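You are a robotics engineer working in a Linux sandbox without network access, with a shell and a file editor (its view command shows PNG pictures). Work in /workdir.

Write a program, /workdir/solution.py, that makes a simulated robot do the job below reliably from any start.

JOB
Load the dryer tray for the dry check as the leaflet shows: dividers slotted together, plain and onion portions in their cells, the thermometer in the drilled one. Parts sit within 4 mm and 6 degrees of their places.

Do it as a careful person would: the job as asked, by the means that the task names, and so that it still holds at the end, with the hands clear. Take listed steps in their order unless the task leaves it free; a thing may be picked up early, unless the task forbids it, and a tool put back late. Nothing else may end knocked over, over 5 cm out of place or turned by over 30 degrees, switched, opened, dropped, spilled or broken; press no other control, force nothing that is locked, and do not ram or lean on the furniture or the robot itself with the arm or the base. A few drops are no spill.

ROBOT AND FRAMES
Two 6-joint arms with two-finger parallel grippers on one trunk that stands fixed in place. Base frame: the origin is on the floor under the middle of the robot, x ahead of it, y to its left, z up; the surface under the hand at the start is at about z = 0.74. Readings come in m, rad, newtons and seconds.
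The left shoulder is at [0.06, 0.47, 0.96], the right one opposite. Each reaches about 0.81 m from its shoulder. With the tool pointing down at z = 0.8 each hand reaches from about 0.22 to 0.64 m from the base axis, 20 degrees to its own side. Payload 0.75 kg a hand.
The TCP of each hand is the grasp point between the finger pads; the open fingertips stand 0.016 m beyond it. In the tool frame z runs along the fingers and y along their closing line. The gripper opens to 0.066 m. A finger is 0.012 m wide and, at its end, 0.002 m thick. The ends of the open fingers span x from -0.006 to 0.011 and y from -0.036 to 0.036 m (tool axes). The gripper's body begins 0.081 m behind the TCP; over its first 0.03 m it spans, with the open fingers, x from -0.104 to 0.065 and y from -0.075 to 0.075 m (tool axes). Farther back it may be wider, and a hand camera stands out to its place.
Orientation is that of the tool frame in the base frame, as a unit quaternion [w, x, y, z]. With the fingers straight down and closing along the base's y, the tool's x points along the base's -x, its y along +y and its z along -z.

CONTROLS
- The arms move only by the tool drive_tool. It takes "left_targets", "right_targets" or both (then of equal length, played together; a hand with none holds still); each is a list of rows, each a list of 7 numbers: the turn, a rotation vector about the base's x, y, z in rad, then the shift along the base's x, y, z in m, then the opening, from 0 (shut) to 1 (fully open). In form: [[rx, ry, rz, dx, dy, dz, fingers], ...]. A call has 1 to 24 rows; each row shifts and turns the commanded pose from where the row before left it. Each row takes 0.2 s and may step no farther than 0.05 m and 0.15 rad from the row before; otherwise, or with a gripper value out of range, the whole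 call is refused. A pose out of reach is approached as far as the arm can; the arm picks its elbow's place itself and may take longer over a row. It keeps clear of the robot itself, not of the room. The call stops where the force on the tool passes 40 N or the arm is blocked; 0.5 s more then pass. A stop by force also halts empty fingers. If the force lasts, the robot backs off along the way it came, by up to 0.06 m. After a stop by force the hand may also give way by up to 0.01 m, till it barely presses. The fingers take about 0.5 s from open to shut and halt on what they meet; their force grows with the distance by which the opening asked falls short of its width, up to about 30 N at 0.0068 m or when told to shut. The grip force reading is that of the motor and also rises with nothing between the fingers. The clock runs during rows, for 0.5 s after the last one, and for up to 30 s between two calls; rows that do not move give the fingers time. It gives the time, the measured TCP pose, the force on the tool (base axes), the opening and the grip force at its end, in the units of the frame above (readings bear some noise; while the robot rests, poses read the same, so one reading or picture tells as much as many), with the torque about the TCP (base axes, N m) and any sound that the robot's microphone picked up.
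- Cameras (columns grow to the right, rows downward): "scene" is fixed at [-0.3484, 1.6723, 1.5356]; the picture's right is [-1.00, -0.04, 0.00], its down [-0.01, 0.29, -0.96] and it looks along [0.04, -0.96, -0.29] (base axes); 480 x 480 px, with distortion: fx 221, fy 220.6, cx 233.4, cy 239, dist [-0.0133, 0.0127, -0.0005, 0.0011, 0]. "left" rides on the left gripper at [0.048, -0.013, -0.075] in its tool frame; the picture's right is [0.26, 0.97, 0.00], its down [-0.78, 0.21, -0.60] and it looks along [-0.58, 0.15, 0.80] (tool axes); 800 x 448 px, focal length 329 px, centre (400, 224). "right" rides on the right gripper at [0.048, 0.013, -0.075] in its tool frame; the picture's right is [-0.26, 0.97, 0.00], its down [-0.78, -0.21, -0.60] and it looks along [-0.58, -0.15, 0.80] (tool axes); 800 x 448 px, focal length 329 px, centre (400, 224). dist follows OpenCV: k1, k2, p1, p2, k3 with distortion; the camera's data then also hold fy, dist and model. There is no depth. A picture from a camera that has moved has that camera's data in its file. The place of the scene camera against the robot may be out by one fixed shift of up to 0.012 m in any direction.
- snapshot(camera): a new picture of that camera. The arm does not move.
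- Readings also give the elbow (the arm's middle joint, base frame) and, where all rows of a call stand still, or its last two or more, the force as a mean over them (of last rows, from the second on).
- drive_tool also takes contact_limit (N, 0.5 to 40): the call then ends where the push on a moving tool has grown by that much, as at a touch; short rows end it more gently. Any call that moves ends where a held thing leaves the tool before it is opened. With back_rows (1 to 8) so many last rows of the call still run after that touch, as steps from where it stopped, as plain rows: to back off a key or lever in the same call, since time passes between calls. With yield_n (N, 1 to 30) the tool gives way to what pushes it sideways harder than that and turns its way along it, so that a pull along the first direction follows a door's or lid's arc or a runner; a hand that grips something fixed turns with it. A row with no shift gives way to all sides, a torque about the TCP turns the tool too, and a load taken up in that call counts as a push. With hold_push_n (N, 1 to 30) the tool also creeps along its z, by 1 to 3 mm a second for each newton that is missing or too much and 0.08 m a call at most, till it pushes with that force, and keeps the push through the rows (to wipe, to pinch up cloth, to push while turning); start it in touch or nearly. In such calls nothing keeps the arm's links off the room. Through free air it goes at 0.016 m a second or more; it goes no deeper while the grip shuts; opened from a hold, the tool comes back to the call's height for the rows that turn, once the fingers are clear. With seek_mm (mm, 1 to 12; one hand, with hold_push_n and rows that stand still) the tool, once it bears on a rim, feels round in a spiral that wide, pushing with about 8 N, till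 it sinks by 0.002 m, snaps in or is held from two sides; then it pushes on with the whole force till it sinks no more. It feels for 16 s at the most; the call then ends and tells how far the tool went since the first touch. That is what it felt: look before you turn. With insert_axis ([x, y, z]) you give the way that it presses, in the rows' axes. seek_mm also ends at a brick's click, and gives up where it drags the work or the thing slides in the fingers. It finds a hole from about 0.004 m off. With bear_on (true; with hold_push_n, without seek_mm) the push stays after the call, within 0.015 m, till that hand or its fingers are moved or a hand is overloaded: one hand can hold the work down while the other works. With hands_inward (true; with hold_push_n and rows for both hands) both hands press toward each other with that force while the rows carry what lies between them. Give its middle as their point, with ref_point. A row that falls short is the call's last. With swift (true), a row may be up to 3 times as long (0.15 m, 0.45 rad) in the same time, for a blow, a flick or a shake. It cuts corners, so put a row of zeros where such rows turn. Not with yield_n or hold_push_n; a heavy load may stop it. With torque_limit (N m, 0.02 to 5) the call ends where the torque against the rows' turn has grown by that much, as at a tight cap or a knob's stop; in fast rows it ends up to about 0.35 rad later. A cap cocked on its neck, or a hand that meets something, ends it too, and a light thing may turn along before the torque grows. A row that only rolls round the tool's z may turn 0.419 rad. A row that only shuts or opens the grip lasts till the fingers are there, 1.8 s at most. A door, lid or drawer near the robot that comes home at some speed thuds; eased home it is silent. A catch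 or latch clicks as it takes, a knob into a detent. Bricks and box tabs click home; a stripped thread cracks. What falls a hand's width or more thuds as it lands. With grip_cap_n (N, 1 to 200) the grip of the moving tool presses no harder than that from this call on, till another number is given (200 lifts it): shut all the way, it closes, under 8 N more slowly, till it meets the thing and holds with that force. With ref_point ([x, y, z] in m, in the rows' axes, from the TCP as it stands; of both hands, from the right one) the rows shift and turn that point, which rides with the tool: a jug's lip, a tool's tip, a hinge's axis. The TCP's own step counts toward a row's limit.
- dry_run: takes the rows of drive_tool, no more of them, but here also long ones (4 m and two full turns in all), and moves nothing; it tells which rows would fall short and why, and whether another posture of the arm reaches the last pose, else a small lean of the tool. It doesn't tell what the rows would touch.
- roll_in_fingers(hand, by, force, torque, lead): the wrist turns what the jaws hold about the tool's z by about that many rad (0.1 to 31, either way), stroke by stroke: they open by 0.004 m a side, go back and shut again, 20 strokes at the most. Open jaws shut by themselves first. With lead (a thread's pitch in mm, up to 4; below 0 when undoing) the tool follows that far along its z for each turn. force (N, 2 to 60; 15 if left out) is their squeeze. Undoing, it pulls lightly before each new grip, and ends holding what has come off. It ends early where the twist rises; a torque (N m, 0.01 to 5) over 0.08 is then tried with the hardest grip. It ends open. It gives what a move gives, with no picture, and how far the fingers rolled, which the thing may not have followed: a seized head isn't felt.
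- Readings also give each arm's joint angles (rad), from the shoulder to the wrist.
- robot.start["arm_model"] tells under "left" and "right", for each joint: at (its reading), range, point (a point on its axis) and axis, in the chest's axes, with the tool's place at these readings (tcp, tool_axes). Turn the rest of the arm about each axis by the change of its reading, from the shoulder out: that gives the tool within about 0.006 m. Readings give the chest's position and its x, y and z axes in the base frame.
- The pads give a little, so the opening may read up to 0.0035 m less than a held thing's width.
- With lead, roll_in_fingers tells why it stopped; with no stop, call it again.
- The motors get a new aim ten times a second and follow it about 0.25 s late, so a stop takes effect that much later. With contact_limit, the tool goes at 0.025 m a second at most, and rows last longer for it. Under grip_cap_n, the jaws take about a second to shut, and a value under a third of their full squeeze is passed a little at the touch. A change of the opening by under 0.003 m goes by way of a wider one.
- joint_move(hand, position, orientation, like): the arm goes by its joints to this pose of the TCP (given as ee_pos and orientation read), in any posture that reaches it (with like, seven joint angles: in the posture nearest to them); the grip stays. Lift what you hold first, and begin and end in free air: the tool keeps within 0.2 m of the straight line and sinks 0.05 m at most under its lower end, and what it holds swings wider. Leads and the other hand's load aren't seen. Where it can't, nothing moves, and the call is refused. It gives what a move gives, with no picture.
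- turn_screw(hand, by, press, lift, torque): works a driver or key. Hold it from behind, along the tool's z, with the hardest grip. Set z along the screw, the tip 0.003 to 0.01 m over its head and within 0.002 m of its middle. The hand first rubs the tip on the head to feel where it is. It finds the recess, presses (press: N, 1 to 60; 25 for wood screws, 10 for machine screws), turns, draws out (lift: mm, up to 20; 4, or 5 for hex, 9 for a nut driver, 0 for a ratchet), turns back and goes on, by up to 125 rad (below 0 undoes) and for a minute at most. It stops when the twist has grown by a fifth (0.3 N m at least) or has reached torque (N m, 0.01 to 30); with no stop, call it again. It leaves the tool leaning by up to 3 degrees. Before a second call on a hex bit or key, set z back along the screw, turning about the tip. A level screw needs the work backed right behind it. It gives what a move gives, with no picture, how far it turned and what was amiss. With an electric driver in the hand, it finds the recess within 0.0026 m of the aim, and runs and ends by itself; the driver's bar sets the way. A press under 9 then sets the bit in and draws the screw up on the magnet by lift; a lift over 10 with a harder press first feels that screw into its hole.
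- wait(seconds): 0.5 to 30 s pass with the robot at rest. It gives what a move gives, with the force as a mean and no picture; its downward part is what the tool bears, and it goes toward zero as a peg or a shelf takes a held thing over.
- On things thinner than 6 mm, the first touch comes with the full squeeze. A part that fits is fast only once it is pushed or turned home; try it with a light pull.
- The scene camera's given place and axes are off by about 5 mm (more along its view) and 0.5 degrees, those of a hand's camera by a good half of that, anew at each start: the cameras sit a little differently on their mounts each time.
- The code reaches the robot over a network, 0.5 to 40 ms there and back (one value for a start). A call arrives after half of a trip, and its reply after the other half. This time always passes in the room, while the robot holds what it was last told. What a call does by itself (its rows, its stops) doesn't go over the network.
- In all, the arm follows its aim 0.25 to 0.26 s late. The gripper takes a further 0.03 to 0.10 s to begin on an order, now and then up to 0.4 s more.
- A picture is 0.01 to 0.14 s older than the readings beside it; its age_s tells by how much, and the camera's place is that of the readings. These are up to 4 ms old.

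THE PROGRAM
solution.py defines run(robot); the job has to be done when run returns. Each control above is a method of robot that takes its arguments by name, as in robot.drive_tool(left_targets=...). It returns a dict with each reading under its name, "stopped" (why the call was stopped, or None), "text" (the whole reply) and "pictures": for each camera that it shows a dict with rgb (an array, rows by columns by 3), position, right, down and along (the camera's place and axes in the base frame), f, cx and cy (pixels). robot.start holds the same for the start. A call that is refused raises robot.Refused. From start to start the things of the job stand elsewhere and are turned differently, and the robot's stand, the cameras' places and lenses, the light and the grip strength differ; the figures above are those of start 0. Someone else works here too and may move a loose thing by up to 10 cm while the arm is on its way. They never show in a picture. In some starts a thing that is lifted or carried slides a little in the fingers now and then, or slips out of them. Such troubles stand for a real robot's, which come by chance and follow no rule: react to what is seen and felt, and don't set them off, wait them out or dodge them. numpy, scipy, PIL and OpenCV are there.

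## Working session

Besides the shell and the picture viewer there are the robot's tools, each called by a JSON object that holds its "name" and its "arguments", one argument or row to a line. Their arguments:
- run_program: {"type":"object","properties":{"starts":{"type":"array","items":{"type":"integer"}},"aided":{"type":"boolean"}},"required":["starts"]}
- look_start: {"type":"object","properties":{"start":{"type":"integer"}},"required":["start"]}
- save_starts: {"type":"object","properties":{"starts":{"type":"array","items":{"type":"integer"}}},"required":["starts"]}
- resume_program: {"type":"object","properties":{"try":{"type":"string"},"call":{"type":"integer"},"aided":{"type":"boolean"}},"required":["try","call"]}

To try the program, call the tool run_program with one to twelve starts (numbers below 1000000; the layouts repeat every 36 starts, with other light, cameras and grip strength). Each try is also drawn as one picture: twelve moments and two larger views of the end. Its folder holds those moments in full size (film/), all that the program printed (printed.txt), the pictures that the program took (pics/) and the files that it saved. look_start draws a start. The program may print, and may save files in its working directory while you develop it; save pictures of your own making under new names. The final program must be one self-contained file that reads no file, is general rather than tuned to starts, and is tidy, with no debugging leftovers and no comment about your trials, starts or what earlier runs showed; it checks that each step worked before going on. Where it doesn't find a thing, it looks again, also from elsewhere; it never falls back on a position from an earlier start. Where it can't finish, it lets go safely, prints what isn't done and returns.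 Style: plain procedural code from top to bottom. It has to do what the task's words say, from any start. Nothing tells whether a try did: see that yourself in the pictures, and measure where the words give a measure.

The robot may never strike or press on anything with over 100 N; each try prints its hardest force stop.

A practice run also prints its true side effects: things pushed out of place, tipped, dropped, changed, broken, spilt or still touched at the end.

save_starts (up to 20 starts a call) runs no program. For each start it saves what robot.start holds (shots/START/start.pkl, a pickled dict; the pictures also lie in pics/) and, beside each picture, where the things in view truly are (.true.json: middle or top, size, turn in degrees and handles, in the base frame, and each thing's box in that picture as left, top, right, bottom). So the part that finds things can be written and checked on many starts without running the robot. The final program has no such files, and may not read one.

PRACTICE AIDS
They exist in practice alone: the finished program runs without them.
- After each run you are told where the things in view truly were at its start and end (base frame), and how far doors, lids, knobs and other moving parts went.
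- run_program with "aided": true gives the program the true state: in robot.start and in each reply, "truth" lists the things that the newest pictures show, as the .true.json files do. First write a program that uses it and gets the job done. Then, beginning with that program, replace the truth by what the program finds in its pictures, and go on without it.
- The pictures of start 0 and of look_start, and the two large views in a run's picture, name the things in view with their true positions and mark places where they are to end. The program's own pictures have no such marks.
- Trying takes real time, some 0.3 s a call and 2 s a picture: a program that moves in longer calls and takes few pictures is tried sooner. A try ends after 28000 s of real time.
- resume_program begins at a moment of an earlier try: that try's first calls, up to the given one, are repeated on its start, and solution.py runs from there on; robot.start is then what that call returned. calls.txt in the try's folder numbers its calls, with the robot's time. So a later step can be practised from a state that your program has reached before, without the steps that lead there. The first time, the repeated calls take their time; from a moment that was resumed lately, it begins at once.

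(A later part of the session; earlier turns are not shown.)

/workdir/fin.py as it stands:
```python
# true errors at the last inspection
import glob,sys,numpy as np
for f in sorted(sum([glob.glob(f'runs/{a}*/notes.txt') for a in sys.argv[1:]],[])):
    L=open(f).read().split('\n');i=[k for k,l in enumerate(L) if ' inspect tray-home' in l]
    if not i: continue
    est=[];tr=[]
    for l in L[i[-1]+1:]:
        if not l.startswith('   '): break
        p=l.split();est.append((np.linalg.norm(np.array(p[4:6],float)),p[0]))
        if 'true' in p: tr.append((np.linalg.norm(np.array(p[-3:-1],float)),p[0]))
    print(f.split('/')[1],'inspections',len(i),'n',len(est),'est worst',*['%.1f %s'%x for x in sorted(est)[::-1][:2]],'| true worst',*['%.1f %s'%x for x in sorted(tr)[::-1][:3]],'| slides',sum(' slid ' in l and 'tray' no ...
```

{"name": "run_program", "arguments": {
  "starts": [100,101,102,103,104,105,106,107,108,109,110,111],
  "aided": true
}}

```text
start 100: the program ran to its end; ended at 1294 s after 823 calls; force stops 0; side effects: none; picture: runs/045_start100/film.png
truly, at the start (base frame, m): dryer tray middle [0.528, 0.02, 0.758], turned -90.0 degrees; long divider middle [0.38, 0.02, 0.756], turned -90.0 degrees; cross divider middle [0.297, 0.135, 0.756], turned -90.0 degrees; cross divider middle [0.298, -0.095, 0.756], turned -90.0 degrees; cross divider middle [0.337, 0.135, 0.756], turned -90.0 degrees; cross divider middle [0.338, -0.095, 0.756], turned -90.0 degrees; plain beef portion middle [0.322, 0.332, 0.759], turned -159.0 degrees; plain beef portion middle [0.331, 0.477, 0.758], turned 9.0 degrees; plain beef portion middle [0.521, 0.532, 0.751], turned 13.0 degrees; plain beef portion middle [0.492, 0.378, 0.759],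 turned 17.0 degrees; onion beef portion middle [0.336, -0.295, 0.759], turned 3.0 degrees; onion beef portion middle [0.328, -0.411, 0.759], turned -96.0 degrees; onion beef portion middle [0.593, -0.448, 0.757], turned 106.0 degrees; onion beef portion middle [0.456, -0.385, 0.759], turned 2.0 degrees; onion beef portion middle [0.576, -0.295, 0.759], turned 3.0 degrees; drilled onion portion middle [0.427, -0.492, 0.751], turned 12.0 degrees
truly, at the end (base frame, m): dryer tray middle [0.529, 0.022, 0.758], turned -90.0 degrees; long divider middle [0.529, 0.022, 0.759], turned -90.0 degrees; cross divider middle [0.531, -0.125, 0.759], turned -180.0 degrees; cross divider middle [0.529, 0.071, 0.759], turned 1.0 degrees; plain beef portion middle [0.575, 0.218, 0.762], turned -90.0 degrees; plain beef portion middle [0.482, 0.217, 0.762], turned 91.0 degrees; plain beef portion middle [0.48, 0.119, 0.762], turned -89.0 degrees; plain beef portion middle [0.575, 0.119, 0.762], turned 91.0 degrees; onion beef portion middle [0.483, -0.077, 0.762], turned -90.0 degrees; onion beef portion middle [0.578, -0.174, 0.762], turned -90.0 degrees; onion beef portion middle [0.483, 0.02, 0.762], turned 90.0 degrees; onion beef portion middle [0.576, -0.076, 0.762], turned 90.0 degrees; onion beef portion middle [0.575, 0.024, 0.762], turned 91.0 degrees; drilled onion portion middle [0.483, -0.176, 0.762], turned 90.0 degrees; button thermometer middle [0.484, -0.175, 0.775], turned 132.0 degrees; green board middle [0.453, 0.02, 0.744], turned -90.0 degrees
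The tray is loaded.
calls 823 pictures 284 real s 1586 cpu 208

start 101: the program ran to its end; ended at 1153 s after 739 calls; force stops 0; side effects: none; picture: runs/045_start101/film.png
truly, at the start (base frame, m): dryer tray middle [0.579, 0.07, 0.758], turned -90.0 degrees; long divider middle [0.43, 0.07, 0.756], turned -90.0 degrees; cross divider middle [0.348, 0.185, 0.756], turned -90.0 degrees; cross divider middle [0.348, -0.045, 0.756], turned -90.0 degrees; cross divider middle [0.388, 0.185, 0.756], turned -90.0 degrees; cross divider middle [0.388, -0.045, 0.756], turned -90.0 degrees; plain beef portion middle [0.406, 0.385, 0.759], turned 4.0 degrees; plain beef portion middle [0.406, 0.475, 0.759], turned -3.0 degrees; plain beef portion middle [0.531, 0.385, 0.759], turned -2.0 degrees; plain beef portion middle [0.529, 0.523, 0.759], turned -68.0 degrees; onion beef portion middle [0.374, -0.252, 0.759], turned -100.0 degrees; onion beef portion middle [0.348, -0.427, 0.751], turned 164.0 degrees; onion beef portion middle [0.607, -0.461, 0.751], turned -175.0 degrees; onion beef portion middle [0.471, -0.397, 0.757], turned 136.0 degrees; onion beef portion middle [0.626, -0.245, 0.759], turned 3.0 degrees; drilled onion portion middle [0.626, -0.335, 0.759], turned -2.0 degrees
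truly, at the end (base frame, m): dryer tray middle [0.577, 0.071, 0.758], turned -90.0 degrees; long divider middle [0.578, 0.073, 0.759], turned -90.0 degrees; cross divider middle [0.578, 0.22, 0.759], turned -179.0 degrees; cross divider middle [0.579, 0.122, 0.759], turned 179.0 degrees; cross divider middle [0.579, 0.024, 0.759], turned 1.0 degrees; plain beef portion middle [0.625, 0.269, 0.762], turned 91.0 degrees; plain beef portion middle [0.532, 0.268, 0.762], turned 90.0 degrees; plain beef portion middle [0.623, 0.169, 0.762], turned -90.0 degrees; plain beef portion middle [0.532, 0.171, 0.762], turned -90.0 degrees; onion beef portion middle [0.53, -0.026, 0.762], turned -91.0 degrees; onion beef portion middle [0.626, -0.124, 0.762], turned 90.0 degrees; onion beef portion middle [0.531, 0.072, 0.762], turned -90.0 degrees; onion beef portion middle [0.624, -0.026, 0.762], turned -90.0 degrees; onion beef portion middle [0.624, 0.072, 0.762], turned 91.0 degrees; drilled onion portion middle [0.529, -0.127, 0.762], turned -90.0 degrees; button thermometer middle [0.529, -0.126, 0.775], turned -131.0 degrees
The tray is loaded.
calls 739 pictures 230 real s 1375 cpu 171

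start 102: the program ran to its end; ended at 1261 s after 779 calls; force stops 0; side effects: none; picture: runs/045_start102/film.png
truly, at the start (base frame, m): dryer tray middle [0.529, 0.02, 0.758], turned -90.0 degrees; long divider middle [0.381, 0.02, 0.756], turned -90.0 degrees; cross divider middle [0.298, 0.135, 0.756], turned -90.0 degrees; cross divider middle [0.298, -0.095, 0.756], turned -90.0 degrees; cross divider middle [0.338, 0.135, 0.756], turned -90.0 degrees; cross divider middle [0.336, -0.084, 0.756], turned -89.0 degrees; plain beef portion middle [0.306, 0.332, 0.759], turned -174.0 degrees; plain beef portion middle [0.313, 0.476, 0.758], turned -11.0 degrees; plain beef portion middle [0.481, 0.335, 0.759], turned -2.0 degrees; plain beef portion middle [0.45, 0.444, 0.759], turned 159.0 degrees; onion beef portion middle [0.381, -0.495, 0.751], turned 90.0 degrees; onion beef portion middle [0.336, -0.385, 0.759], turned -4.0 degrees; onion beef portion middle [0.456, -0.295, 0.759], turned -5.0 degrees; onion beef portion middle [0.456, -0.385, 0.759], turned 2.0 degrees; onion beef portion middle [0.576, -0.295, 0.759], turned 3.0 degrees; drilled onion portion middle [0.579, -0.415, 0.759], turned 131.0 degrees
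truly, at the end (base frame, m): dryer tray middle [0.528, 0.02, 0.758], turned -90.0 degrees; long divider middle [0.528, 0.019, 0.759], turned -89.0 degrees; cross divider middle [0.531, -0.128, 0.759], turned 0.0 degrees; cross divider middle [0.528, 0.068, 0.759], turned 1.0 degrees; plain beef portion middle [0.574, 0.218, 0.762], turned 90.0 degrees; plain beef portion middle [0.48, 0.217, 0.762], turned -89.0 degrees; plain beef portion middle [0.575, 0.119, 0.762], turned 90.0 degrees; plain beef portion middle [0.48, 0.118, 0.762], turned 90.0 degrees; onion beef portion middle [0.576, -0.176, 0.762], turned 90.0 degrees; onion beef portion middle [0.576, -0.078, 0.762], turned 90.0 degrees; onion beef portion middle [0.574, 0.022, 0.762], turned 90.0 degrees; drilled onion portion middle [0.482, -0.178, 0.762], turned 91.0 degrees; button thermometer middle [0.482, -0.177, 0.775], turned 105.0 degrees; green board middle [0.453, 0.02, 0.744], turned -90.0 degrees; thermometer stand middle [0.586, 0.38, 0.758], turned -90.0 degrees
The tray is loaded.
calls 779 pictures 269 real s 1559 cpu 206

start 103: the program ran to its end; ended at 1683 s after 1074 calls; force stops 0; side effects: none; picture: runs/045_start103/film.png
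truly, at the start (base frame, m): dryer tray middle [0.528, 0.02, 0.758], turned -90.0 degrees; long divider middle [0.38, 0.02, 0.756], turned -90.0 degrees; cross divider middle [0.297, -0.095, 0.756], turned -90.0 degrees; cross divider middle [0.337, 0.135, 0.756], turned -90.0 degrees; cross divider middle [0.337, -0.095, 0.756], turned -90.0 degrees; plain beef portion middle [0.305, 0.323, 0.759], turned 73.0 degrees; plain beef portion middle [0.299, 0.479, 0.757], turned -1.0 degrees; plain beef portion middle [0.677, 0.413, 0.755], turned 5.0 degrees; plain beef portion middle [0.457, 0.513, 0.755], turned 40.0 degrees; onion beef portion middle [0.396, -0.504, 0.751], turned 24.0 degrees; onion beef portion middle [0.289, -0.452, 0.756], turned -80.0 degrees; onion beef portion middle [0.42, -0.342, 0.759], turned 24.0 degrees; onion beef portion middle [0.304, -0.277, 0.759], turned 111.0 degrees; onion beef portion middle [0.576, -0.295, 0.759], turned 3.0 degrees; drilled onion portion middle [0.6, -0.398, 0.759], turned 49.0 degrees; green board middle [0.453, 0.02, 0.744], turned -90.0 degrees
truly, at the end (base frame, m): dryer tray middle [0.529, 0.019, 0.758], turned -90.0 degrees; long divider middle [0.53, 0.018, 0.759], turned -90.0 degrees; cross divider middle [0.528, -0.129, 0.759], turned 0.0 degrees; cross divider middle [0.529, 0.068, 0.759], turned 180.0 degrees; cross divider middle [0.529, -0.031, 0.759], turned 180.0 degrees; plain beef portion middle [0.577, 0.215, 0.762], turned 89.0 degrees; plain beef portion middle [0.485, 0.214, 0.762], turned -90.0 degrees; plain beef portion middle [0.484, 0.117, 0.762], turned 90.0 degrees; onion beef portion middle [0.576, -0.079, 0.762], turned 90.0 degrees; onion beef portion middle [0.575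, -0.177, 0.762], turned -91.0 degrees; onion beef portion middle [0.483, 0.019, 0.762], turned 89.0 degrees; drilled onion portion middle [0.479, -0.177, 0.762], turned 89.0 degrees; button thermometer middle [0.479, -0.177, 0.775], turned -28.0 degrees; green board middle [0.453, 0.02, 0.744], turned -90.0 degrees; thermometer stand middle [0.586, 0.38, 0.758], turned -90.0 degrees
Trouble: the fingers are held up on their way to the portion
The tray is loaded.
calls 1074 pictures 393 real s 1964 cpu 282

start 104: the program ran to its end; ended at 1236 s after 780 calls; force stops 0; side effects: none; picture: runs/045_start104/film.png
truly, at the start (base frame, m): dryer tray middle [0.528, 0.02, 0.758], turned -90.0 degrees; long divider middle [0.38, 0.02, 0.756], turned -90.0 degrees; cross divider middle [0.297, 0.135, 0.756], turned -90.0 degrees; cross divider middle [0.298, -0.095, 0.756], turned -90.0 degrees; cross divider middle [0.337, 0.135, 0.756], turned -90.0 degrees; cross divider middle [0.338, -0.095, 0.756], turned -90.0 degrees; plain beef portion middle [0.367, 0.337, 0.759], turned 170.0 degrees; plain beef portion middle [0.357, 0.552, 0.751], turned -18.0 degrees; plain beef portion middle [0.501, 0.353, 0.759], turned -76.0 degrees; plain beef portion middle [0.48, 0.493, 0.756], turned -98.0 degrees; onion beef portion middle [0.336, -0.295, 0.759], turned 3.0 degrees; onion beef portion middle [0.331, -0.437, 0.758], turned 30.0 degrees; onion beef portion middle [0.456, -0.295, 0.759], turned -5.0 degrees; onion beef portion middle [0.438, -0.469, 0.755], turned 102.0 degrees; onion beef portion middle [0.576, -0.295, 0.759], turned 3.0 degrees; drilled onion portion middle [0.552, -0.398, 0.759], turned -162.0 degrees
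truly, at the end (base frame, m): dryer tray middle [0.529, 0.022, 0.758], turned -89.0 degrees; long divider middle [0.531, 0.021, 0.759], turned -89.0 degrees; cross divider middle [0.532, -0.126, 0.759], turned -179.0 degrees; cross divider middle [0.53, 0.071, 0.759], turned 1.0 degrees; cross divider middle [0.531, -0.028, 0.759], turned -179.0 degrees; plain beef portion middle [0.482, 0.219, 0.762], turned -90.0 degrees; plain beef portion middle [0.575, 0.219, 0.762], turned -89.0 degrees; plain beef portion middle [0.482, 0.119, 0.762], turned -89.0 degrees; onion beef portion middle [0.483, -0.076, 0.762], turned -90.0 degrees; onion beef portion middle [0.577, -0.172, 0.762], turned 91.0 degrees; onion beef portion middle [0.483, 0.021, 0.762], turned 90.0 degrees; onion beef portion middle [0.579, -0.074, 0.762], turned 91.0 degrees; drilled onion portion middle [0.484, -0.174, 0.762], turned -89.0 degrees; button thermometer middle [0.485, -0.175, 0.775], turned 141.0 degrees; green board middle [0.453, 0.02, 0.744], turned -90.0 degrees; thermometer stand middle [0.585, 0.38, 0.758], turned -90.0 degrees
Trouble: the portion is not where it was
Trouble: the thermometer is not in the fingers
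The tray is loaded.
calls 780 pictures 263 real s 1550 cpu 226

start 105: the program ran to its end; ended at 1037 s after 660 calls; force stops 0; side effects: none; picture: runs/045_start105/film.png
truly, at the start (base frame, m): dryer tray middle [0.579, -0.03, 0.758], turned -90.0 degrees; long divider middle [0.43, -0.03, 0.756], turned -90.0 degrees; cross divider middle [0.348, 0.085, 0.756], turned -90.0 degrees; cross divider middle [0.348, -0.145, 0.756], turned -90.0 degrees; cross divider middle [0.388, 0.085, 0.756], turned -90.0 degrees; cross divider middle [0.388, -0.145, 0.756], turned -90.0 degrees; plain beef portion middle [0.345, 0.249, 0.759], turned -176.0 degrees; plain beef portion middle [0.369, 0.437, 0.757], turned 40.0 degrees; plain beef portion middle [0.531, 0.285, 0.759], turned -2.0 degrees; plain beef portion middle [0.538, 0.395, 0.759], turned -95.0 degrees; onion beef portion middle [0.386, -0.345, 0.759], turned 3.0 degrees; onion beef portion middle [0.414, -0.475, 0.759], turned -109.0 degrees; onion beef portion middle [0.506, -0.345, 0.759], turned -5.0 degrees; onion beef portion middle [0.521, -0.467, 0.759], turned -56.0 degrees; onion beef portion middle [0.644, -0.377, 0.759], turned 114.0 degrees; drilled onion portion middle [0.634, -0.537, 0.751], turned 2.0 degrees
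truly, at the end (base frame, m): dryer tray middle [0.578, -0.03, 0.758], turned -90.0 degrees; long divider middle [0.579, -0.028, 0.759], turned -89.0 degrees; cross divider middle [0.578, 0.119, 0.759], turned 1.0 degrees; cross divider middle [0.581, -0.175, 0.759], turned 1.0 degrees; cross divider middle [0.579, 0.021, 0.759], turned 0.0 degrees; cross divider middle [0.579, -0.078, 0.759], turned -179.0 degrees; plain beef portion middle [0.532, 0.167, 0.762], turned -89.0 degrees; plain beef portion middle [0.623, 0.167, 0.762], turned 91.0 degrees; plain beef portion middle [0.532, 0.069, 0.762], turned -89.0 degrees; plain beef portion middle [0.624, 0.068, 0.762], turned -90.0 degrees; onion beef portion middle [0.625, -0.225, 0.762], turned 90.0 degrees; onion beef portion middle [0.533, -0.127, 0.762], turned -91.0 degrees; onion beef portion middle [0.625, -0.126, 0.762], turned -90.0 degrees; onion beef portion middle [0.532, -0.028, 0.762], turned -90.0 degrees; onion beef portion middle [0.625, -0.028, 0.762], turned -90.0 degrees; drilled onion portion middle [0.533, -0.225, 0.762], turned 90.0 degrees
The tray is loaded.
calls 660 pictures 205 real s 1270 cpu 157

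start 106: the program ran to its end; ended at 940 s after 586 calls; force stops 0; side effects: none; picture: runs/045_start106/film.png
truly, at the start (base frame, m): dryer tray middle [0.578, -0.03, 0.758], turned -90.0 degrees; long divider middle [0.43, -0.03, 0.756], turned -90.0 degrees; cross divider middle [0.331, 0.137, 0.756], turned 77.0 degrees; cross divider middle [0.342, -0.113, 0.756], turned -91.0 degrees; cross divider middle [0.387, 0.085, 0.756], turned -90.0 degrees; cross divider middle [0.387, -0.145, 0.756], turned -90.0 degrees; plain beef portion middle [0.381, 0.281, 0.759], turned -170.0 degrees; plain beef portion middle [0.405, 0.375, 0.759], turned -3.0 degrees; plain beef portion middle [0.504, 0.285, 0.759], turned -2.0 degrees; plain beef portion middle [0.733, 0.306, 0.755], turned 180.0 degrees; onion beef portion middle [0.506, -0.539, 0.751], turned 1.0 degrees; onion beef portion middle [0.386, -0.435, 0.759], turned -4.0 degrees; onion beef portion middle [0.337, -0.313, 0.759], turned 98.0 degrees; onion beef portion middle [0.503, -0.39, 0.759], turned -104.0 degrees; onion beef portion middle [0.626, -0.345, 0.759], turned 3.0 degrees; drilled onion portion middle [0.671, -0.526, 0.755], turned 128.0 degrees
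truly, at the end (base frame, m): dryer tray middle [0.578, -0.031, 0.758], turned -90.0 degrees; long divider middle [0.578, -0.03, 0.759], turned -90.0 degrees; cross divider middle [0.578, 0.118, 0.759], turned 0.0 degrees; cross divider middle [0.578, -0.178, 0.759], turned 0.0 degrees; cross divider middle [0.578, -0.079, 0.759], turned -180.0 degrees; plain beef portion middle [0.626, 0.165, 0.762], turned -90.0 degrees; plain beef portion middle [0.532, 0.066, 0.762], turned -90.0 degrees; plain beef portion middle [0.624, 0.068, 0.762], turned 91.0 degrees; onion beef portion middle [0.533, -0.03, 0.762], turned 90.0 degrees; onion beef portion middle [0.533, -0.128, 0.762], turned -91.0 degrees; onion beef portion middle [0.626, -0.228, 0.762], turned 90.0 degrees; onion beef portion middle [0.625, -0.127, 0.762], turned -91.0 degrees; onion beef portion middle [0.625, -0.03, 0.762], turned 91.0 degrees; drilled onion portion middle [0.53, -0.228, 0.762], turned -90.0 degrees; button thermometer middle [0.529, -0.227, 0.775], turned -35.0 degrees; green board middle [0.503, -0.03, 0.744], turned -90.0 degrees
The tray is loaded.
calls 586 pictures 177 real s 1169 cpu 140

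start 107: the program ran to its end; ended at 2373 s after 1565 calls; force stops 0; side effects: none; picture: runs/045_start107/film.png
truly, at the start (base frame, m): dryer tray middle [0.579, -0.08, 0.758], turned -90.0 degrees; long divider middle [0.431, -0.08, 0.756], turned -90.0 degrees; cross divider middle [0.348, 0.035, 0.756], turned -90.0 degrees; cross divider middle [0.348, -0.195, 0.756], turned -90.0 degrees; cross divider middle [0.388, 0.035, 0.756], turned -90.0 degrees; cross divider middle [0.388, -0.195, 0.756], turned -90.0 degrees; plain beef portion middle [0.402, 0.278, 0.759], turned 53.0 degrees; plain beef portion middle [0.349, 0.402, 0.756], turned -38.0 degrees; plain beef portion middle [0.531, 0.235, 0.759], turned -2.0 degrees; plain beef portion middle [0.527, 0.385, 0.757], turned 145.0 degrees; onion beef portion middle [0.388, -0.423, 0.759], turned -27.0 degrees; onion beef portion middle [0.545, -0.606, 0.751], turned -34.0 degrees; onion beef portion middle [0.506, -0.395, 0.759], turned -5.0 degrees; onion beef portion middle [0.506, -0.485, 0.759], turned 2.0 degrees; onion beef portion middle [0.351, -0.555, 0.756], turned 72.0 degrees; drilled onion portion middle [0.638, -0.413, 0.759], turned 172.0 degrees
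truly, at the end (base frame, m): dryer tray middle [0.578, -0.083, 0.758], turned -90.0 degrees; long divider middle [0.578, -0.084, 0.759], turned -91.0 degrees; cross divider middle [0.581, 0.064, 0.759], turned -1.0 degrees; cross divider middle [0.576, -0.232, 0.759], turned -1.0 degrees; cross divider middle [0.577, -0.133, 0.759], turned -1.0 degrees; plain beef portion middle [0.626, 0.113, 0.762], turned 90.0 degrees; plain beef portion middle [0.534, 0.115, 0.762], turned -90.0 degrees; plain beef portion middle [0.532, 0.017, 0.762], turned -90.0 degrees; plain beef portion middle [0.625, 0.014, 0.762], turned -91.0 degrees; onion beef portion middle [0.529, -0.181, 0.762], turned -91.0 degrees; onion beef portion middle [0.623, -0.084, 0.762], turned 89.0 degrees; onion beef portion middle [0.624, -0.183, 0.762], turned -91.0 degrees; onion beef portion middle [0.531, -0.083, 0.762], turned -91.0 degrees; onion beef portion middle [0.624, -0.28, 0.762], turned 89.0 degrees; drilled onion portion middle [0.528, -0.281, 0.762], turned 91.0 degrees; button thermometer middle [0.53, -0.281, 0.775], turned 90.0 degrees
The tray is loaded.
calls 1565 pictures 588 real s 2494 cpu 332

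start 108: the program ran to its end; ended at 2594 s after 1667 calls; force stops 1, the hardest at 40 N; side effects: none; picture: runs/045_start108/film.png
truly, at the start (base frame, m): dryer tray middle [0.579, -0.03, 0.758], turned -90.0 degrees; long divider middle [0.431, -0.03, 0.756], turned -90.0 degrees; cross divider middle [0.348, 0.085, 0.756], turned -90.0 degrees; cross divider middle [0.348, -0.145, 0.756], turned -90.0 degrees; cross divider middle [0.388, 0.085, 0.756], turned -90.0 degrees; cross divider middle [0.388, -0.145, 0.756], turned -90.0 degrees; plain beef portion middle [0.431, 0.34, 0.759], turned 91.0 degrees; plain beef portion middle [0.417, 0.454, 0.756], turned 38.0 degrees; plain beef portion middle [0.539, 0.327, 0.759], turned -87.0 degrees; plain beef portion middle [0.582, 0.453, 0.756], turned -125.0 degrees; onion beef portion middle [0.386, -0.345, 0.759], turned 3.0 degrees; onion beef portion middle [0.351, -0.501, 0.756], turned -161.0 degrees; onion beef portion middle [0.506, -0.345, 0.759], turned -5.0 degrees; onion beef portion middle [0.508, -0.525, 0.751], turned -159.0 degrees; onion beef portion middle [0.626, -0.345, 0.759], turned 3.0 degrees; drilled onion portion middle [0.643, -0.489, 0.758], turned -15.0 degrees
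truly, at the end (base frame, m): dryer tray middle [0.578, -0.029, 0.758], turned -90.0 degrees; long divider middle [0.578, -0.029, 0.759], turned -89.0 degrees; cross divider middle [0.581, -0.176, 0.759], turned 1.0 degrees; cross divider middle [0.577, 0.118, 0.759], turned 1.0 degrees; plain beef portion middle [0.624, 0.168, 0.762], turned 90.0 degrees; plain beef portion middle [0.531, 0.169, 0.762], turned 91.0 degrees; plain beef portion middle [0.532, 0.069, 0.762], turned -89.0 degrees; plain beef portion middle [0.624, 0.07, 0.762], turned 91.0 degrees; onion beef portion middle [0.534, -0.128, 0.762], turned 90.0 degrees; onion beef portion middle [0.625, -0.225, 0.762], turned -90.0 degrees; onion beef portion middle [0.624, -0.128, 0.762], turned -90.0 degrees; onion beef portion middle [0.532, -0.028, 0.762], turned -90.0 degrees; onion beef portion middle [0.625, -0.029, 0.762], turned 90.0 degrees; drilled onion portion middle [0.532, -0.226, 0.762], turned 90.0 degrees; button thermometer middle [0.533, -0.227, 0.775], turned 46.0 degrees; green board middle [0.503, -0.03, 0.744], turned -90.0 degrees
Trouble: the cross is not where it was put
Trouble: the cross is not where it was
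Trouble: the cross is not where it was put
Trouble: the fingers are held up on their way to the cross
Trouble: the cross is not in the fingers
Trouble: the fingers are held up on their way to the cross
Trouble: a move was stopped: stopped in row 1 (left hand): the force on the tool passed its limit at 40 N (the readings are from after the stop); the commanded pose is now the measured one
Trouble: the fingers are held up on their way to the cross
Trouble: the fingers are held up on their way to the cross
Trouble: the portion does not go down into its place
The tray is loaded.
calls 1667 pictures 619 real s 2658 cpu 374

start 109: the program ran to its end; ended at 1070 s after 674 calls; force stops 0; side effects: none; picture: runs/045_start109/film.png
truly, at the start (base frame, m): dryer tray middle [0.579, 0.02, 0.758], turned -90.0 degrees; long divider middle [0.431, 0.02, 0.756], turned -90.0 degrees; cross divider middle [0.348, 0.135, 0.756], turned -90.0 degrees; cross divider middle [0.348, -0.095, 0.756], turned -90.0 degrees; cross divider middle [0.388, 0.135, 0.756], turned -90.0 degrees; cross divider middle [0.388, -0.095, 0.756], turned -90.0 degrees; plain beef portion middle [0.331, 0.331, 0.759], turned -86.0 degrees; plain beef portion middle [0.406, 0.425, 0.759], turned -3.0 degrees; plain beef portion middle [0.449, 0.54, 0.751], turned -1.0 degrees; plain beef portion middle [0.565, 0.509, 0.755], turned -69.0 degrees; onion beef portion middle [0.386, -0.295, 0.759], turned 3.0 degrees; onion beef portion middle [0.345, -0.452, 0.756], turned -74.0 degrees; onion beef portion middle [0.448, -0.507, 0.751], turned -105.0 degrees; onion beef portion middle [0.507, -0.36, 0.759], turned 99.0 degrees; onion beef portion middle [0.626, -0.295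, 0.759], turned 3.0 degrees; drilled onion portion middle [0.623, -0.424, 0.759], turned -178.0 degrees
truly, at the end (base frame, m): dryer tray middle [0.577, 0.019, 0.758], turned -90.0 degrees; long divider middle [0.578, 0.02, 0.759], turned -90.0 degrees; cross divider middle [0.578, 0.069, 0.759], turned -180.0 degrees; cross divider middle [0.577, -0.127, 0.759], turned 180.0 degrees; plain beef portion middle [0.532, 0.216, 0.762], turned -90.0 degrees; plain beef portion middle [0.625, 0.216, 0.762], turned -90.0 degrees; plain beef portion middle [0.532, 0.117, 0.762], turned -90.0 degrees; plain beef portion middle [0.625, 0.117, 0.762], turned -92.0 degrees; onion beef portion middle [0.53, -0.078, 0.762], turned -90.0 degrees; onion beef portion middle [0.624, -0.178, 0.762], turned -90.0 degrees; onion beef portion middle [0.624, -0.078, 0.762], turned -91.0 degrees; onion beef portion middle [0.531, 0.019, 0.762], turned 89.0 degrees; onion beef portion middle [0.623, 0.02, 0.762], turned 89.0 degrees; drilled onion portion middle [0.532, -0.178, 0.762], turned 90.0 degrees; button thermometer middle [0.531, -0.176, 0.775], turned 72.0 degrees; green board middle [0.503, 0.02, 0.744], turned -90.0 degrees
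Trouble: the cross is not where it was
The tray is loaded.
calls 674 pictures 213 real s 1252 cpu 163

start 110: the program ran to its end; ended at 1469 s after 936 calls; force stops 0; side effects: none; picture: runs/045_start110/film.png
truly, at the start (base frame, m): dryer tray middle [0.536, 0.027, 0.758], turned -91.0 degrees; long divider middle [0.388, 0.029, 0.756], turned -91.0 degrees; cross divider middle [0.307, 0.145, 0.756], turned -91.0 degrees; cross divider middle [0.304, -0.085, 0.756], turned -91.0 degrees; cross divider middle [0.347, 0.144, 0.756], turned -91.0 degrees; cross divider middle [0.344, -0.086, 0.756], turned -91.0 degrees; plain beef portion middle [0.367, 0.344, 0.759], turned 3.0 degrees; plain beef portion middle [0.488, 0.363, 0.759], turned -137.0 degrees; plain beef portion middle [0.416, 0.546, 0.751], turned -8.0 degrees; plain beef portion middle [0.548, 0.504, 0.756], turned -99.0 degrees; onion beef portion middle [0.396, -0.464, 0.751], turned -175.0 degrees; onion beef portion middle [0.292, -0.432, 0.757], turned 82.0 degrees; onion beef portion middle [0.459, -0.287, 0.759], turned -6.0 degrees; onion beef portion middle [0.52, -0.406, 0.759], turned -86.0 degrees; onion beef portion middle [0.579, -0.288, 0.759], turned 2.0 degrees; drilled onion portion middle [0.613, -0.43, 0.758], turned 73.0 degrees
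truly, at the end (base frame, m): dryer tray middle [0.537, 0.027, 0.758], turned -91.0 degrees; long divider middle [0.536, 0.027, 0.759], turned -90.0 degrees; cross divider middle [0.536, -0.12, 0.759], turned -1.0 degrees; cross divider middle [0.537, 0.077, 0.759], turned 0.0 degrees; plain beef portion middle [0.493, 0.224, 0.762], turned 90.0 degrees; plain beef portion middle [0.491, 0.126, 0.762], turned 90.0 degrees; plain beef portion middle [0.586, 0.223, 0.762], turned -90.0 degrees; plain beef portion middle [0.584, 0.126, 0.762], turned -91.0 degrees; onion beef portion middle [0.489, -0.07, 0.762], turned -91.0 degrees; onion beef portion middle [0.581, -0.17, 0.762], turned 89.0 degrees; onion beef portion middle [0.583, -0.072, 0.762], turned 89.0 degrees; onion beef portion middle [0.582, 0.028, 0.762], turned -90.0 degrees; onion beef portion middle [0.49, 0.027, 0.762], turned 90.0 degrees; drilled onion portion middle [0.489, -0.169, 0.762], turned 91.0 degrees; button thermometer middle [0.49, -0.169, 0.775], turned 19.0 degrees; green board middle [0.461, 0.028, 0.744], turned -91.0 degrees
The tray is loaded.
calls 936 pictures 328 real s 1753 cpu 247

start 111: the program ran to its end; ended at 1459 s after 937 calls; force stops 0; side effects: none; picture: runs/045_start111/film.png
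truly, at the start (base frame, m): dryer tray middle [0.579, 0.07, 0.758], turned -90.0 degrees; long divider middle [0.431, 0.07, 0.756], turned -90.0 degrees; cross divider middle [0.348, 0.185, 0.756], turned -90.0 degrees; cross divider middle [0.348, -0.045, 0.756], turned -90.0 degrees; cross divider middle [0.388, 0.185, 0.756], turned -90.0 degrees; cross divider middle [0.388, -0.045, 0.756], turned -90.0 degrees; plain beef portion middle [0.462, 0.429, 0.759], turned 161.0 degrees; plain beef portion middle [0.359, 0.545, 0.756], turned 167.0 degrees; plain beef portion middle [0.716, 0.417, 0.755], turned 96.0 degrees; plain beef portion middle [0.59, 0.499, 0.759], turned -5.0 degrees; onion beef portion middle [0.386, -0.245, 0.759], turned 3.0 degrees; onion beef portion middle [0.35, -0.393, 0.757], turned 24.0 degrees; onion beef portion middle [0.506, -0.245, 0.759], turned -5.0 degrees; onion beef portion middle [0.626, -0.245, 0.759], turned 3.0 degrees; drilled onion portion middle [0.644, -0.412, 0.756], turned -36.0 degrees; green board middle [0.503, 0.07, 0.744], turned -90.0 degrees
truly, at the end (base frame, m): dryer tray middle [0.58, 0.07, 0.758], turned -90.0 degrees; long divider middle [0.58, 0.07, 0.759], turned -90.0 degrees; cross divider middle [0.578, 0.218, 0.759], turned -179.0 degrees; cross divider middle [0.581, 0.021, 0.759], turned 0.0 degrees; plain beef portion middle [0.534, 0.169, 0.762], turned 90.0 degrees; plain beef portion middle [0.627, 0.267, 0.762], turned 90.0 degrees; plain beef portion middle [0.534, 0.266, 0.762], turned 90.0 degrees; plain beef portion middle [0.627, 0.169, 0.762], turned -90.0 degrees; onion beef portion middle [0.532, -0.028, 0.762], turned -91.0 degrees; onion beef portion middle [0.626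, -0.125, 0.762], turned 90.0 degrees; onion beef portion middle [0.533, 0.071, 0.762], turned 90.0 degrees; onion beef portion middle [0.628, -0.027, 0.762], turned 89.0 degrees; onion beef portion middle [0.627, 0.069, 0.762], turned 90.0 degrees; drilled onion portion middle [0.532, -0.125, 0.762], turned 89.0 degrees; button thermometer middle [0.533, -0.126, 0.775], turned 128.0 degrees; green board middle [0.503, 0.07, 0.744], turned -90.0 degrees
The tray is loaded.
calls 937 pictures 319 real s 1714 cpu 230
```

```bash
cd /workdir; python fin.py 045; for d in runs/045*; do echo $d $(grep "found thermo" $d/notes.txt | sed -e 's/.*tilt \([0-9.]*\).*\] \(.*\))/\1\/\2/' | tr '\n' ' '); done
```

```text
045_start100 inspections 7 n 15 est worst 3.2 onion 1.9 onion | true worst 2.6 plain 2.3 onion 2.2 onion | slides 2 |  0.1 1.4 0.3 -0.0 -0.0 0.4 0.59
045_start101 inspections 5 n 15 est worst 2.6 cross 2.4 onion | true worst 3.0 cross 2.8 onion 2.7 cross | slides 2 |  -1.1 1.4 0.1 0.0 -0.0 0.0 0.61
045_start102 inspections 6 n 15 est worst 1.8 cross 1.7 cross | true worst 2.2 onion 1.4 plain 1.4 onion | slides 0 |  -0.5 0.1 0.4 0.0 0.0 0.3 0.58
045_start103 inspections 10 n 15 est worst 2.6 onion 2.4 drilled | true worst 3.3 plain 3.3 drilled 1.4 plain | slides 1 |  0.8 -1.3 0.5 -0.0 0.0 -0.3 0.58
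045_start104 inspections 5 n 15 est worst 2.5 long 2.3 plain | true worst 3.4 plain 3.0 plain 3.0 onion | slides 1 |  0.4 2.0 0.3 -0.0 -0.0 0.6 0.58
045_start105 inspections 4 n 15 est worst 3.4 cross 2.6 onion | true worst 4.0 cross 2.5 drilled 2.4 onion | slides 1 |  -0.1 0.0 0.1 -0.0 0.0 0.1 0.61
045_start106 inspections 3 n 15 est worst 2.5 onion 2.1 onion | true worst 2.4 onion 2.3 onion 2.1 onion | slides 0 |  -0.3 -0.8 0.1 -0.0 0.0 -0.1 0.61
045_start107 inspections 18 n 15 est worst 2.6 cross 2.4 drilled | true worst 3.4 drilled 3.1 cross 3.0 plain | slides 4 |  -0.8 -3.0 0.4 -0.0 -0.0 -0.3 0.61
045_start108 inspections 18 n 15 est worst 2.1 plain 1.9 onion | true worst 3.1 cross 2.9 onion 1.3 onion | slides 6 |  -0.2 0.7 0.6 -0.0 -0.0 0.5 0.60
045_start109 inspections 4 n 15 est worst 2.1 cross 2.0 drilled | true worst 1.8 plain 1.8 drilled 1.4 long | slides 0 |  -1.2 -1.1 0.3 -0.0 0.0 -0.1 0.59
045_start110 inspections 8 n 15 est worst 2.3 cross 2.2 plain | true worst 3.6 cross 2.5 onion 2.2 drilled | slides 2 |  0.4 -0.3 0.5 0.0 0.0 0.2 0.57
045_start111 inspections 8 n 15 est worst 2.2 onion 2.1 onion | true worst 2.0 cross 2.0 onion 1.1 plain | slides 1 |  1.4 0.1 0.5 -0.0 -0.0 -0.0 0.63
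runs/045_start100 644 found thermo 4.5 1.7 -0.5 -3.8 7.5 0.0 seen 0.55 at 485.9 -173.9 790.9 tilt 8.4 760 found thermo -0.3 -4.7 -1.1 10.9 -0.7 0.0 seen 0.62 at 480.1 -181.6 790.8 tilt 11.0 821 found thermo 2.0 0.7 -0.4 0.1 3.5 0.0 seen 0.57 at 482.7 -176.3 791.5 tilt 3.5
runs/045_start101 737 found thermo -1.1 2.0 -0.4 -4.1 -1.8 0.0 seen 0.55 at 520.9 -118.6 791.4 tilt 4.5
runs/045_start102 589 found thermo 4.2 1.1 -0.4 -2.5 8.9 0.0 seen 0.58 at 483.5 -176.4 790.9 tilt 9.3 653 found thermo 2.1 -3.5 -0.2 8.2 2.5 0.0 seen 0.60 at 481.5 -180.7 791.3 tilt 8.6 715 found thermo 1.5 4.2 -0.1 -8.2 2.0 0.0 seen 0.57 at 480.9 -174.6 791.4 tilt 8.4 777 found thermo 0.5 2.1 0.2 -2.8 0.4 0.0 seen 0.58 at 478.5 -178.3 791.8 tilt 2.8
runs/045_start103 667 found thermo 0.9 4.5 -0.3 -8.8 -0.3 0.0 seen 0.56 at 489.1 -166.7 791.0 tilt 8.8 731 found thermo -0.1 -4.5 0.1 10.1 -1.5 0.0 seen 0.61 at 488.2 -177.4 791.6 tilt 10.2 840 found thermo 4.4 -0.3 0.0 0.1 7.7 0.0 seen 0.58 at 492.6 -175.7 791.5 tilt 7.7 902 found thermo 1.2 -3.8 0.1 9.6 1.7 0.0 seen 0.60 at 488.6 -179.6 791.6 tilt 9.7 1010 found thermo -1.7 4.3 -0.7 -7.3 -5.2 0.0 seen 0.57 at 486.7 -169.2 791.7 tilt 8.9 1072 found thermo -1.0 -0.2 -0.4 -0.4 -2.3 0.0 seen 0.58 at 486.0 -172.8 792.1 tilt 2.4
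runs/045_start104 778 found thermo 1.9 -1.0 0.2 3.6 2.0 0.0 seen 0.55 at 491.8 -171.2 791.7 tilt 4.2
runs/045_start105 658 found thermo 1.0 2.1 -0.3 -2.7 -0.6 0.0 seen 0.57 at 532.6 -219.8 791.2 tilt 2.8
runs/045_start106 584 found thermo -1.6 1.4 -0.4 -3.6 -2.2 0.0 seen 0.55 at 529.4 -225.4 791.0 tilt 4.2
runs/045_start107 631 found thermo 3.6 -3.2 -0.7 6.2 7.3 0.0 seen 0.56 at 534.5 -280.7 790.8 tilt 9.6 780 found thermo -3.8 -3.7 -0.9 8.7 -8.5 0.0 seen 0.62 at 523.5 -284.9 790.8 tilt 12.1 887 found thermo 3.1 -4.1 -0.8 9.8 5.6 0.0 seen 0.57 at 531.7 -285.9 791.2 tilt 11.3 954 found thermo 3.3 4.4 -0.9 -8.1 4.5 0.0 seen 0.55 at 531.4 -279.0 791.1 tilt 9.3 1018 found thermo 3.3 4.3 -0.8 -7.4 5.4 0.0 seen 0.55 at 530.4 -278.8 791.3 tilt 9.1 1087 found thermo 1.8 5.1 -0.8 -8.6 3.0 0.0 seen 0.55 at 528.2 -277.4 791.3 tilt 9.1 1194 found thermo -2.5 4.6 -0.9 -7.9 -5.4 0.0 seen 0.58 at 526.6 -276.1 791.3 tilt 9.6 1262 found thermo 0.5 -5.3 -0.8 10.2 -0.6 0.0 seen 0.57 at 529.5 -287.8 791.4 tilt 10.2 1326 found thermo 4.0 -3.1 -0.9 6.2 8.6 0.0 seen 0.56 at 532.1 -286.6 791.3 tilt 10.6 1387 found thermo -5.1 -0.8 -0.8 2.0 -9.4 0.0 seen 0.60 at 524.1 -284.6 791.4 tilt 9.6 1501 found thermo 3.8 -3.8 -1.0 8.1 8.1 0.0 seen 0.57 at 532.4 -285.1 791.3 tilt 11.5 1563 found thermo 1.7 1.1 -0.5 -2.1 1.7 0.0 seen 0.58 at 529.3 -281.7 791.8 tilt 2.7
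runs/045_start108 902 found thermo 3.6 -3.5 -0.7 7.7 7.2 0.0 seen 0.57 at 542.3 -229.8 791.3 tilt 10.5 966 found thermo -0.5 5.4 -1.0 -12.5 -1.8 0.0 seen 0.53 at 535.4 -223.5 791.0 tilt 12.6 1030 found thermo 3.1 -3.3 -0.7 8.2 8.2 0.0 seen 0.56 at 537.9 -231.0 791.3 tilt 11.6 1143 found thermo -4.2 -2.9 -0.8 6.8 -11.2 0.0 seen 0.61 at 533.0 -230.6 791.4 tilt 13.1 1253 found thermo 0.6 5.3 -1.0 -11.9 1.6 0.0 seen 0.54 at 538.0 -221.1 791.3 tilt 12.0 1317 found thermo 5.1 -1.3 -0.7 1.8 7.8 0.0 seen 0.55 at 540.5 -227.2 791.6 tilt 8.0 1382 found thermo 3.1 -3.9 -0.7 9.3 7.5 0.0 seen 0.56 at 538.0 -231.1 791.6 tilt 11.9 1489 found thermo -3.9 4.0 -0.7 -7.7 -11.2 0.0 seen 0.58 at 533.8 -222.8 791.6 tilt 13.6 1602 found thermo 3.7 3.9 -0.9 -8.8 7.6 0.0 seen 0.56 at 541.5 -222.9 791.4 tilt 11.6 1665 found thermo 0.9 -1.6 -0.1 5.1 -0.8 0.0 seen 0.54 at 537.8 -227.7 792.2 tilt 5.2
runs/045_start109 610 found thermo 2.5 -1.9 -0.0 5.7 1.4 0.0 seen 0.54 at 542.0 -176.2 791.4 tilt 5.9 672 found thermo -0.7 2.5 -0.2 -3.4 -3.9 0.0 seen 0.55 at 538.8 -172.5 791.3 tilt 5.1
runs/045_start110 693 found thermo -3.6 2.1 -1.0 -2.5 -10.8 0.0 seen 0.53 at 482.1 -166.1 791.1 tilt 11.1 807 found thermo 4.5 -0.5 -0.5 2.0 5.3 0.0 seen 0.56 at 490.5 -168.2 791.7 tilt 5.7 870 found thermo 3.4 -2.0 -0.8 5.3 7.8 0.0 seen 0.55 at 489.7 -168.6 791.4 tilt 9.4 934 found thermo 1.7 1.3 -0.3 -0.9 3.2 0.0 seen 0.54 at 488.3 -166.2 791.9 tilt 3.3
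runs/045_start111 627 found thermo -3.6 3.0 -0.4 -3.8 -9.1 0.0 seen 0.55 at 532.3 -122.9 790.7 tilt 9.8 692 found thermo 2.8 3.5 -0.5 -8.1 4.7 0.0 seen 0.57 at 536.7 -121.6 790.8 tilt 9.4 755 found thermo 1.3 -4.0 -0.2 9.8 2.4 0.0 seen 0.58 at 533.4 -128.5 791.3 tilt 10.1 866 found thermo -4.3 1.6 -1.0 -2.6 -11.3 0.0 seen 0.53 at 530.1 -122.3 790.9 tilt 11.6 935 found thermo 1.3 -0.2 -0.3 2.2 -1.6 0.0 seen 0.55 at 534.7 -123.3 791.7 tilt 2.7
```

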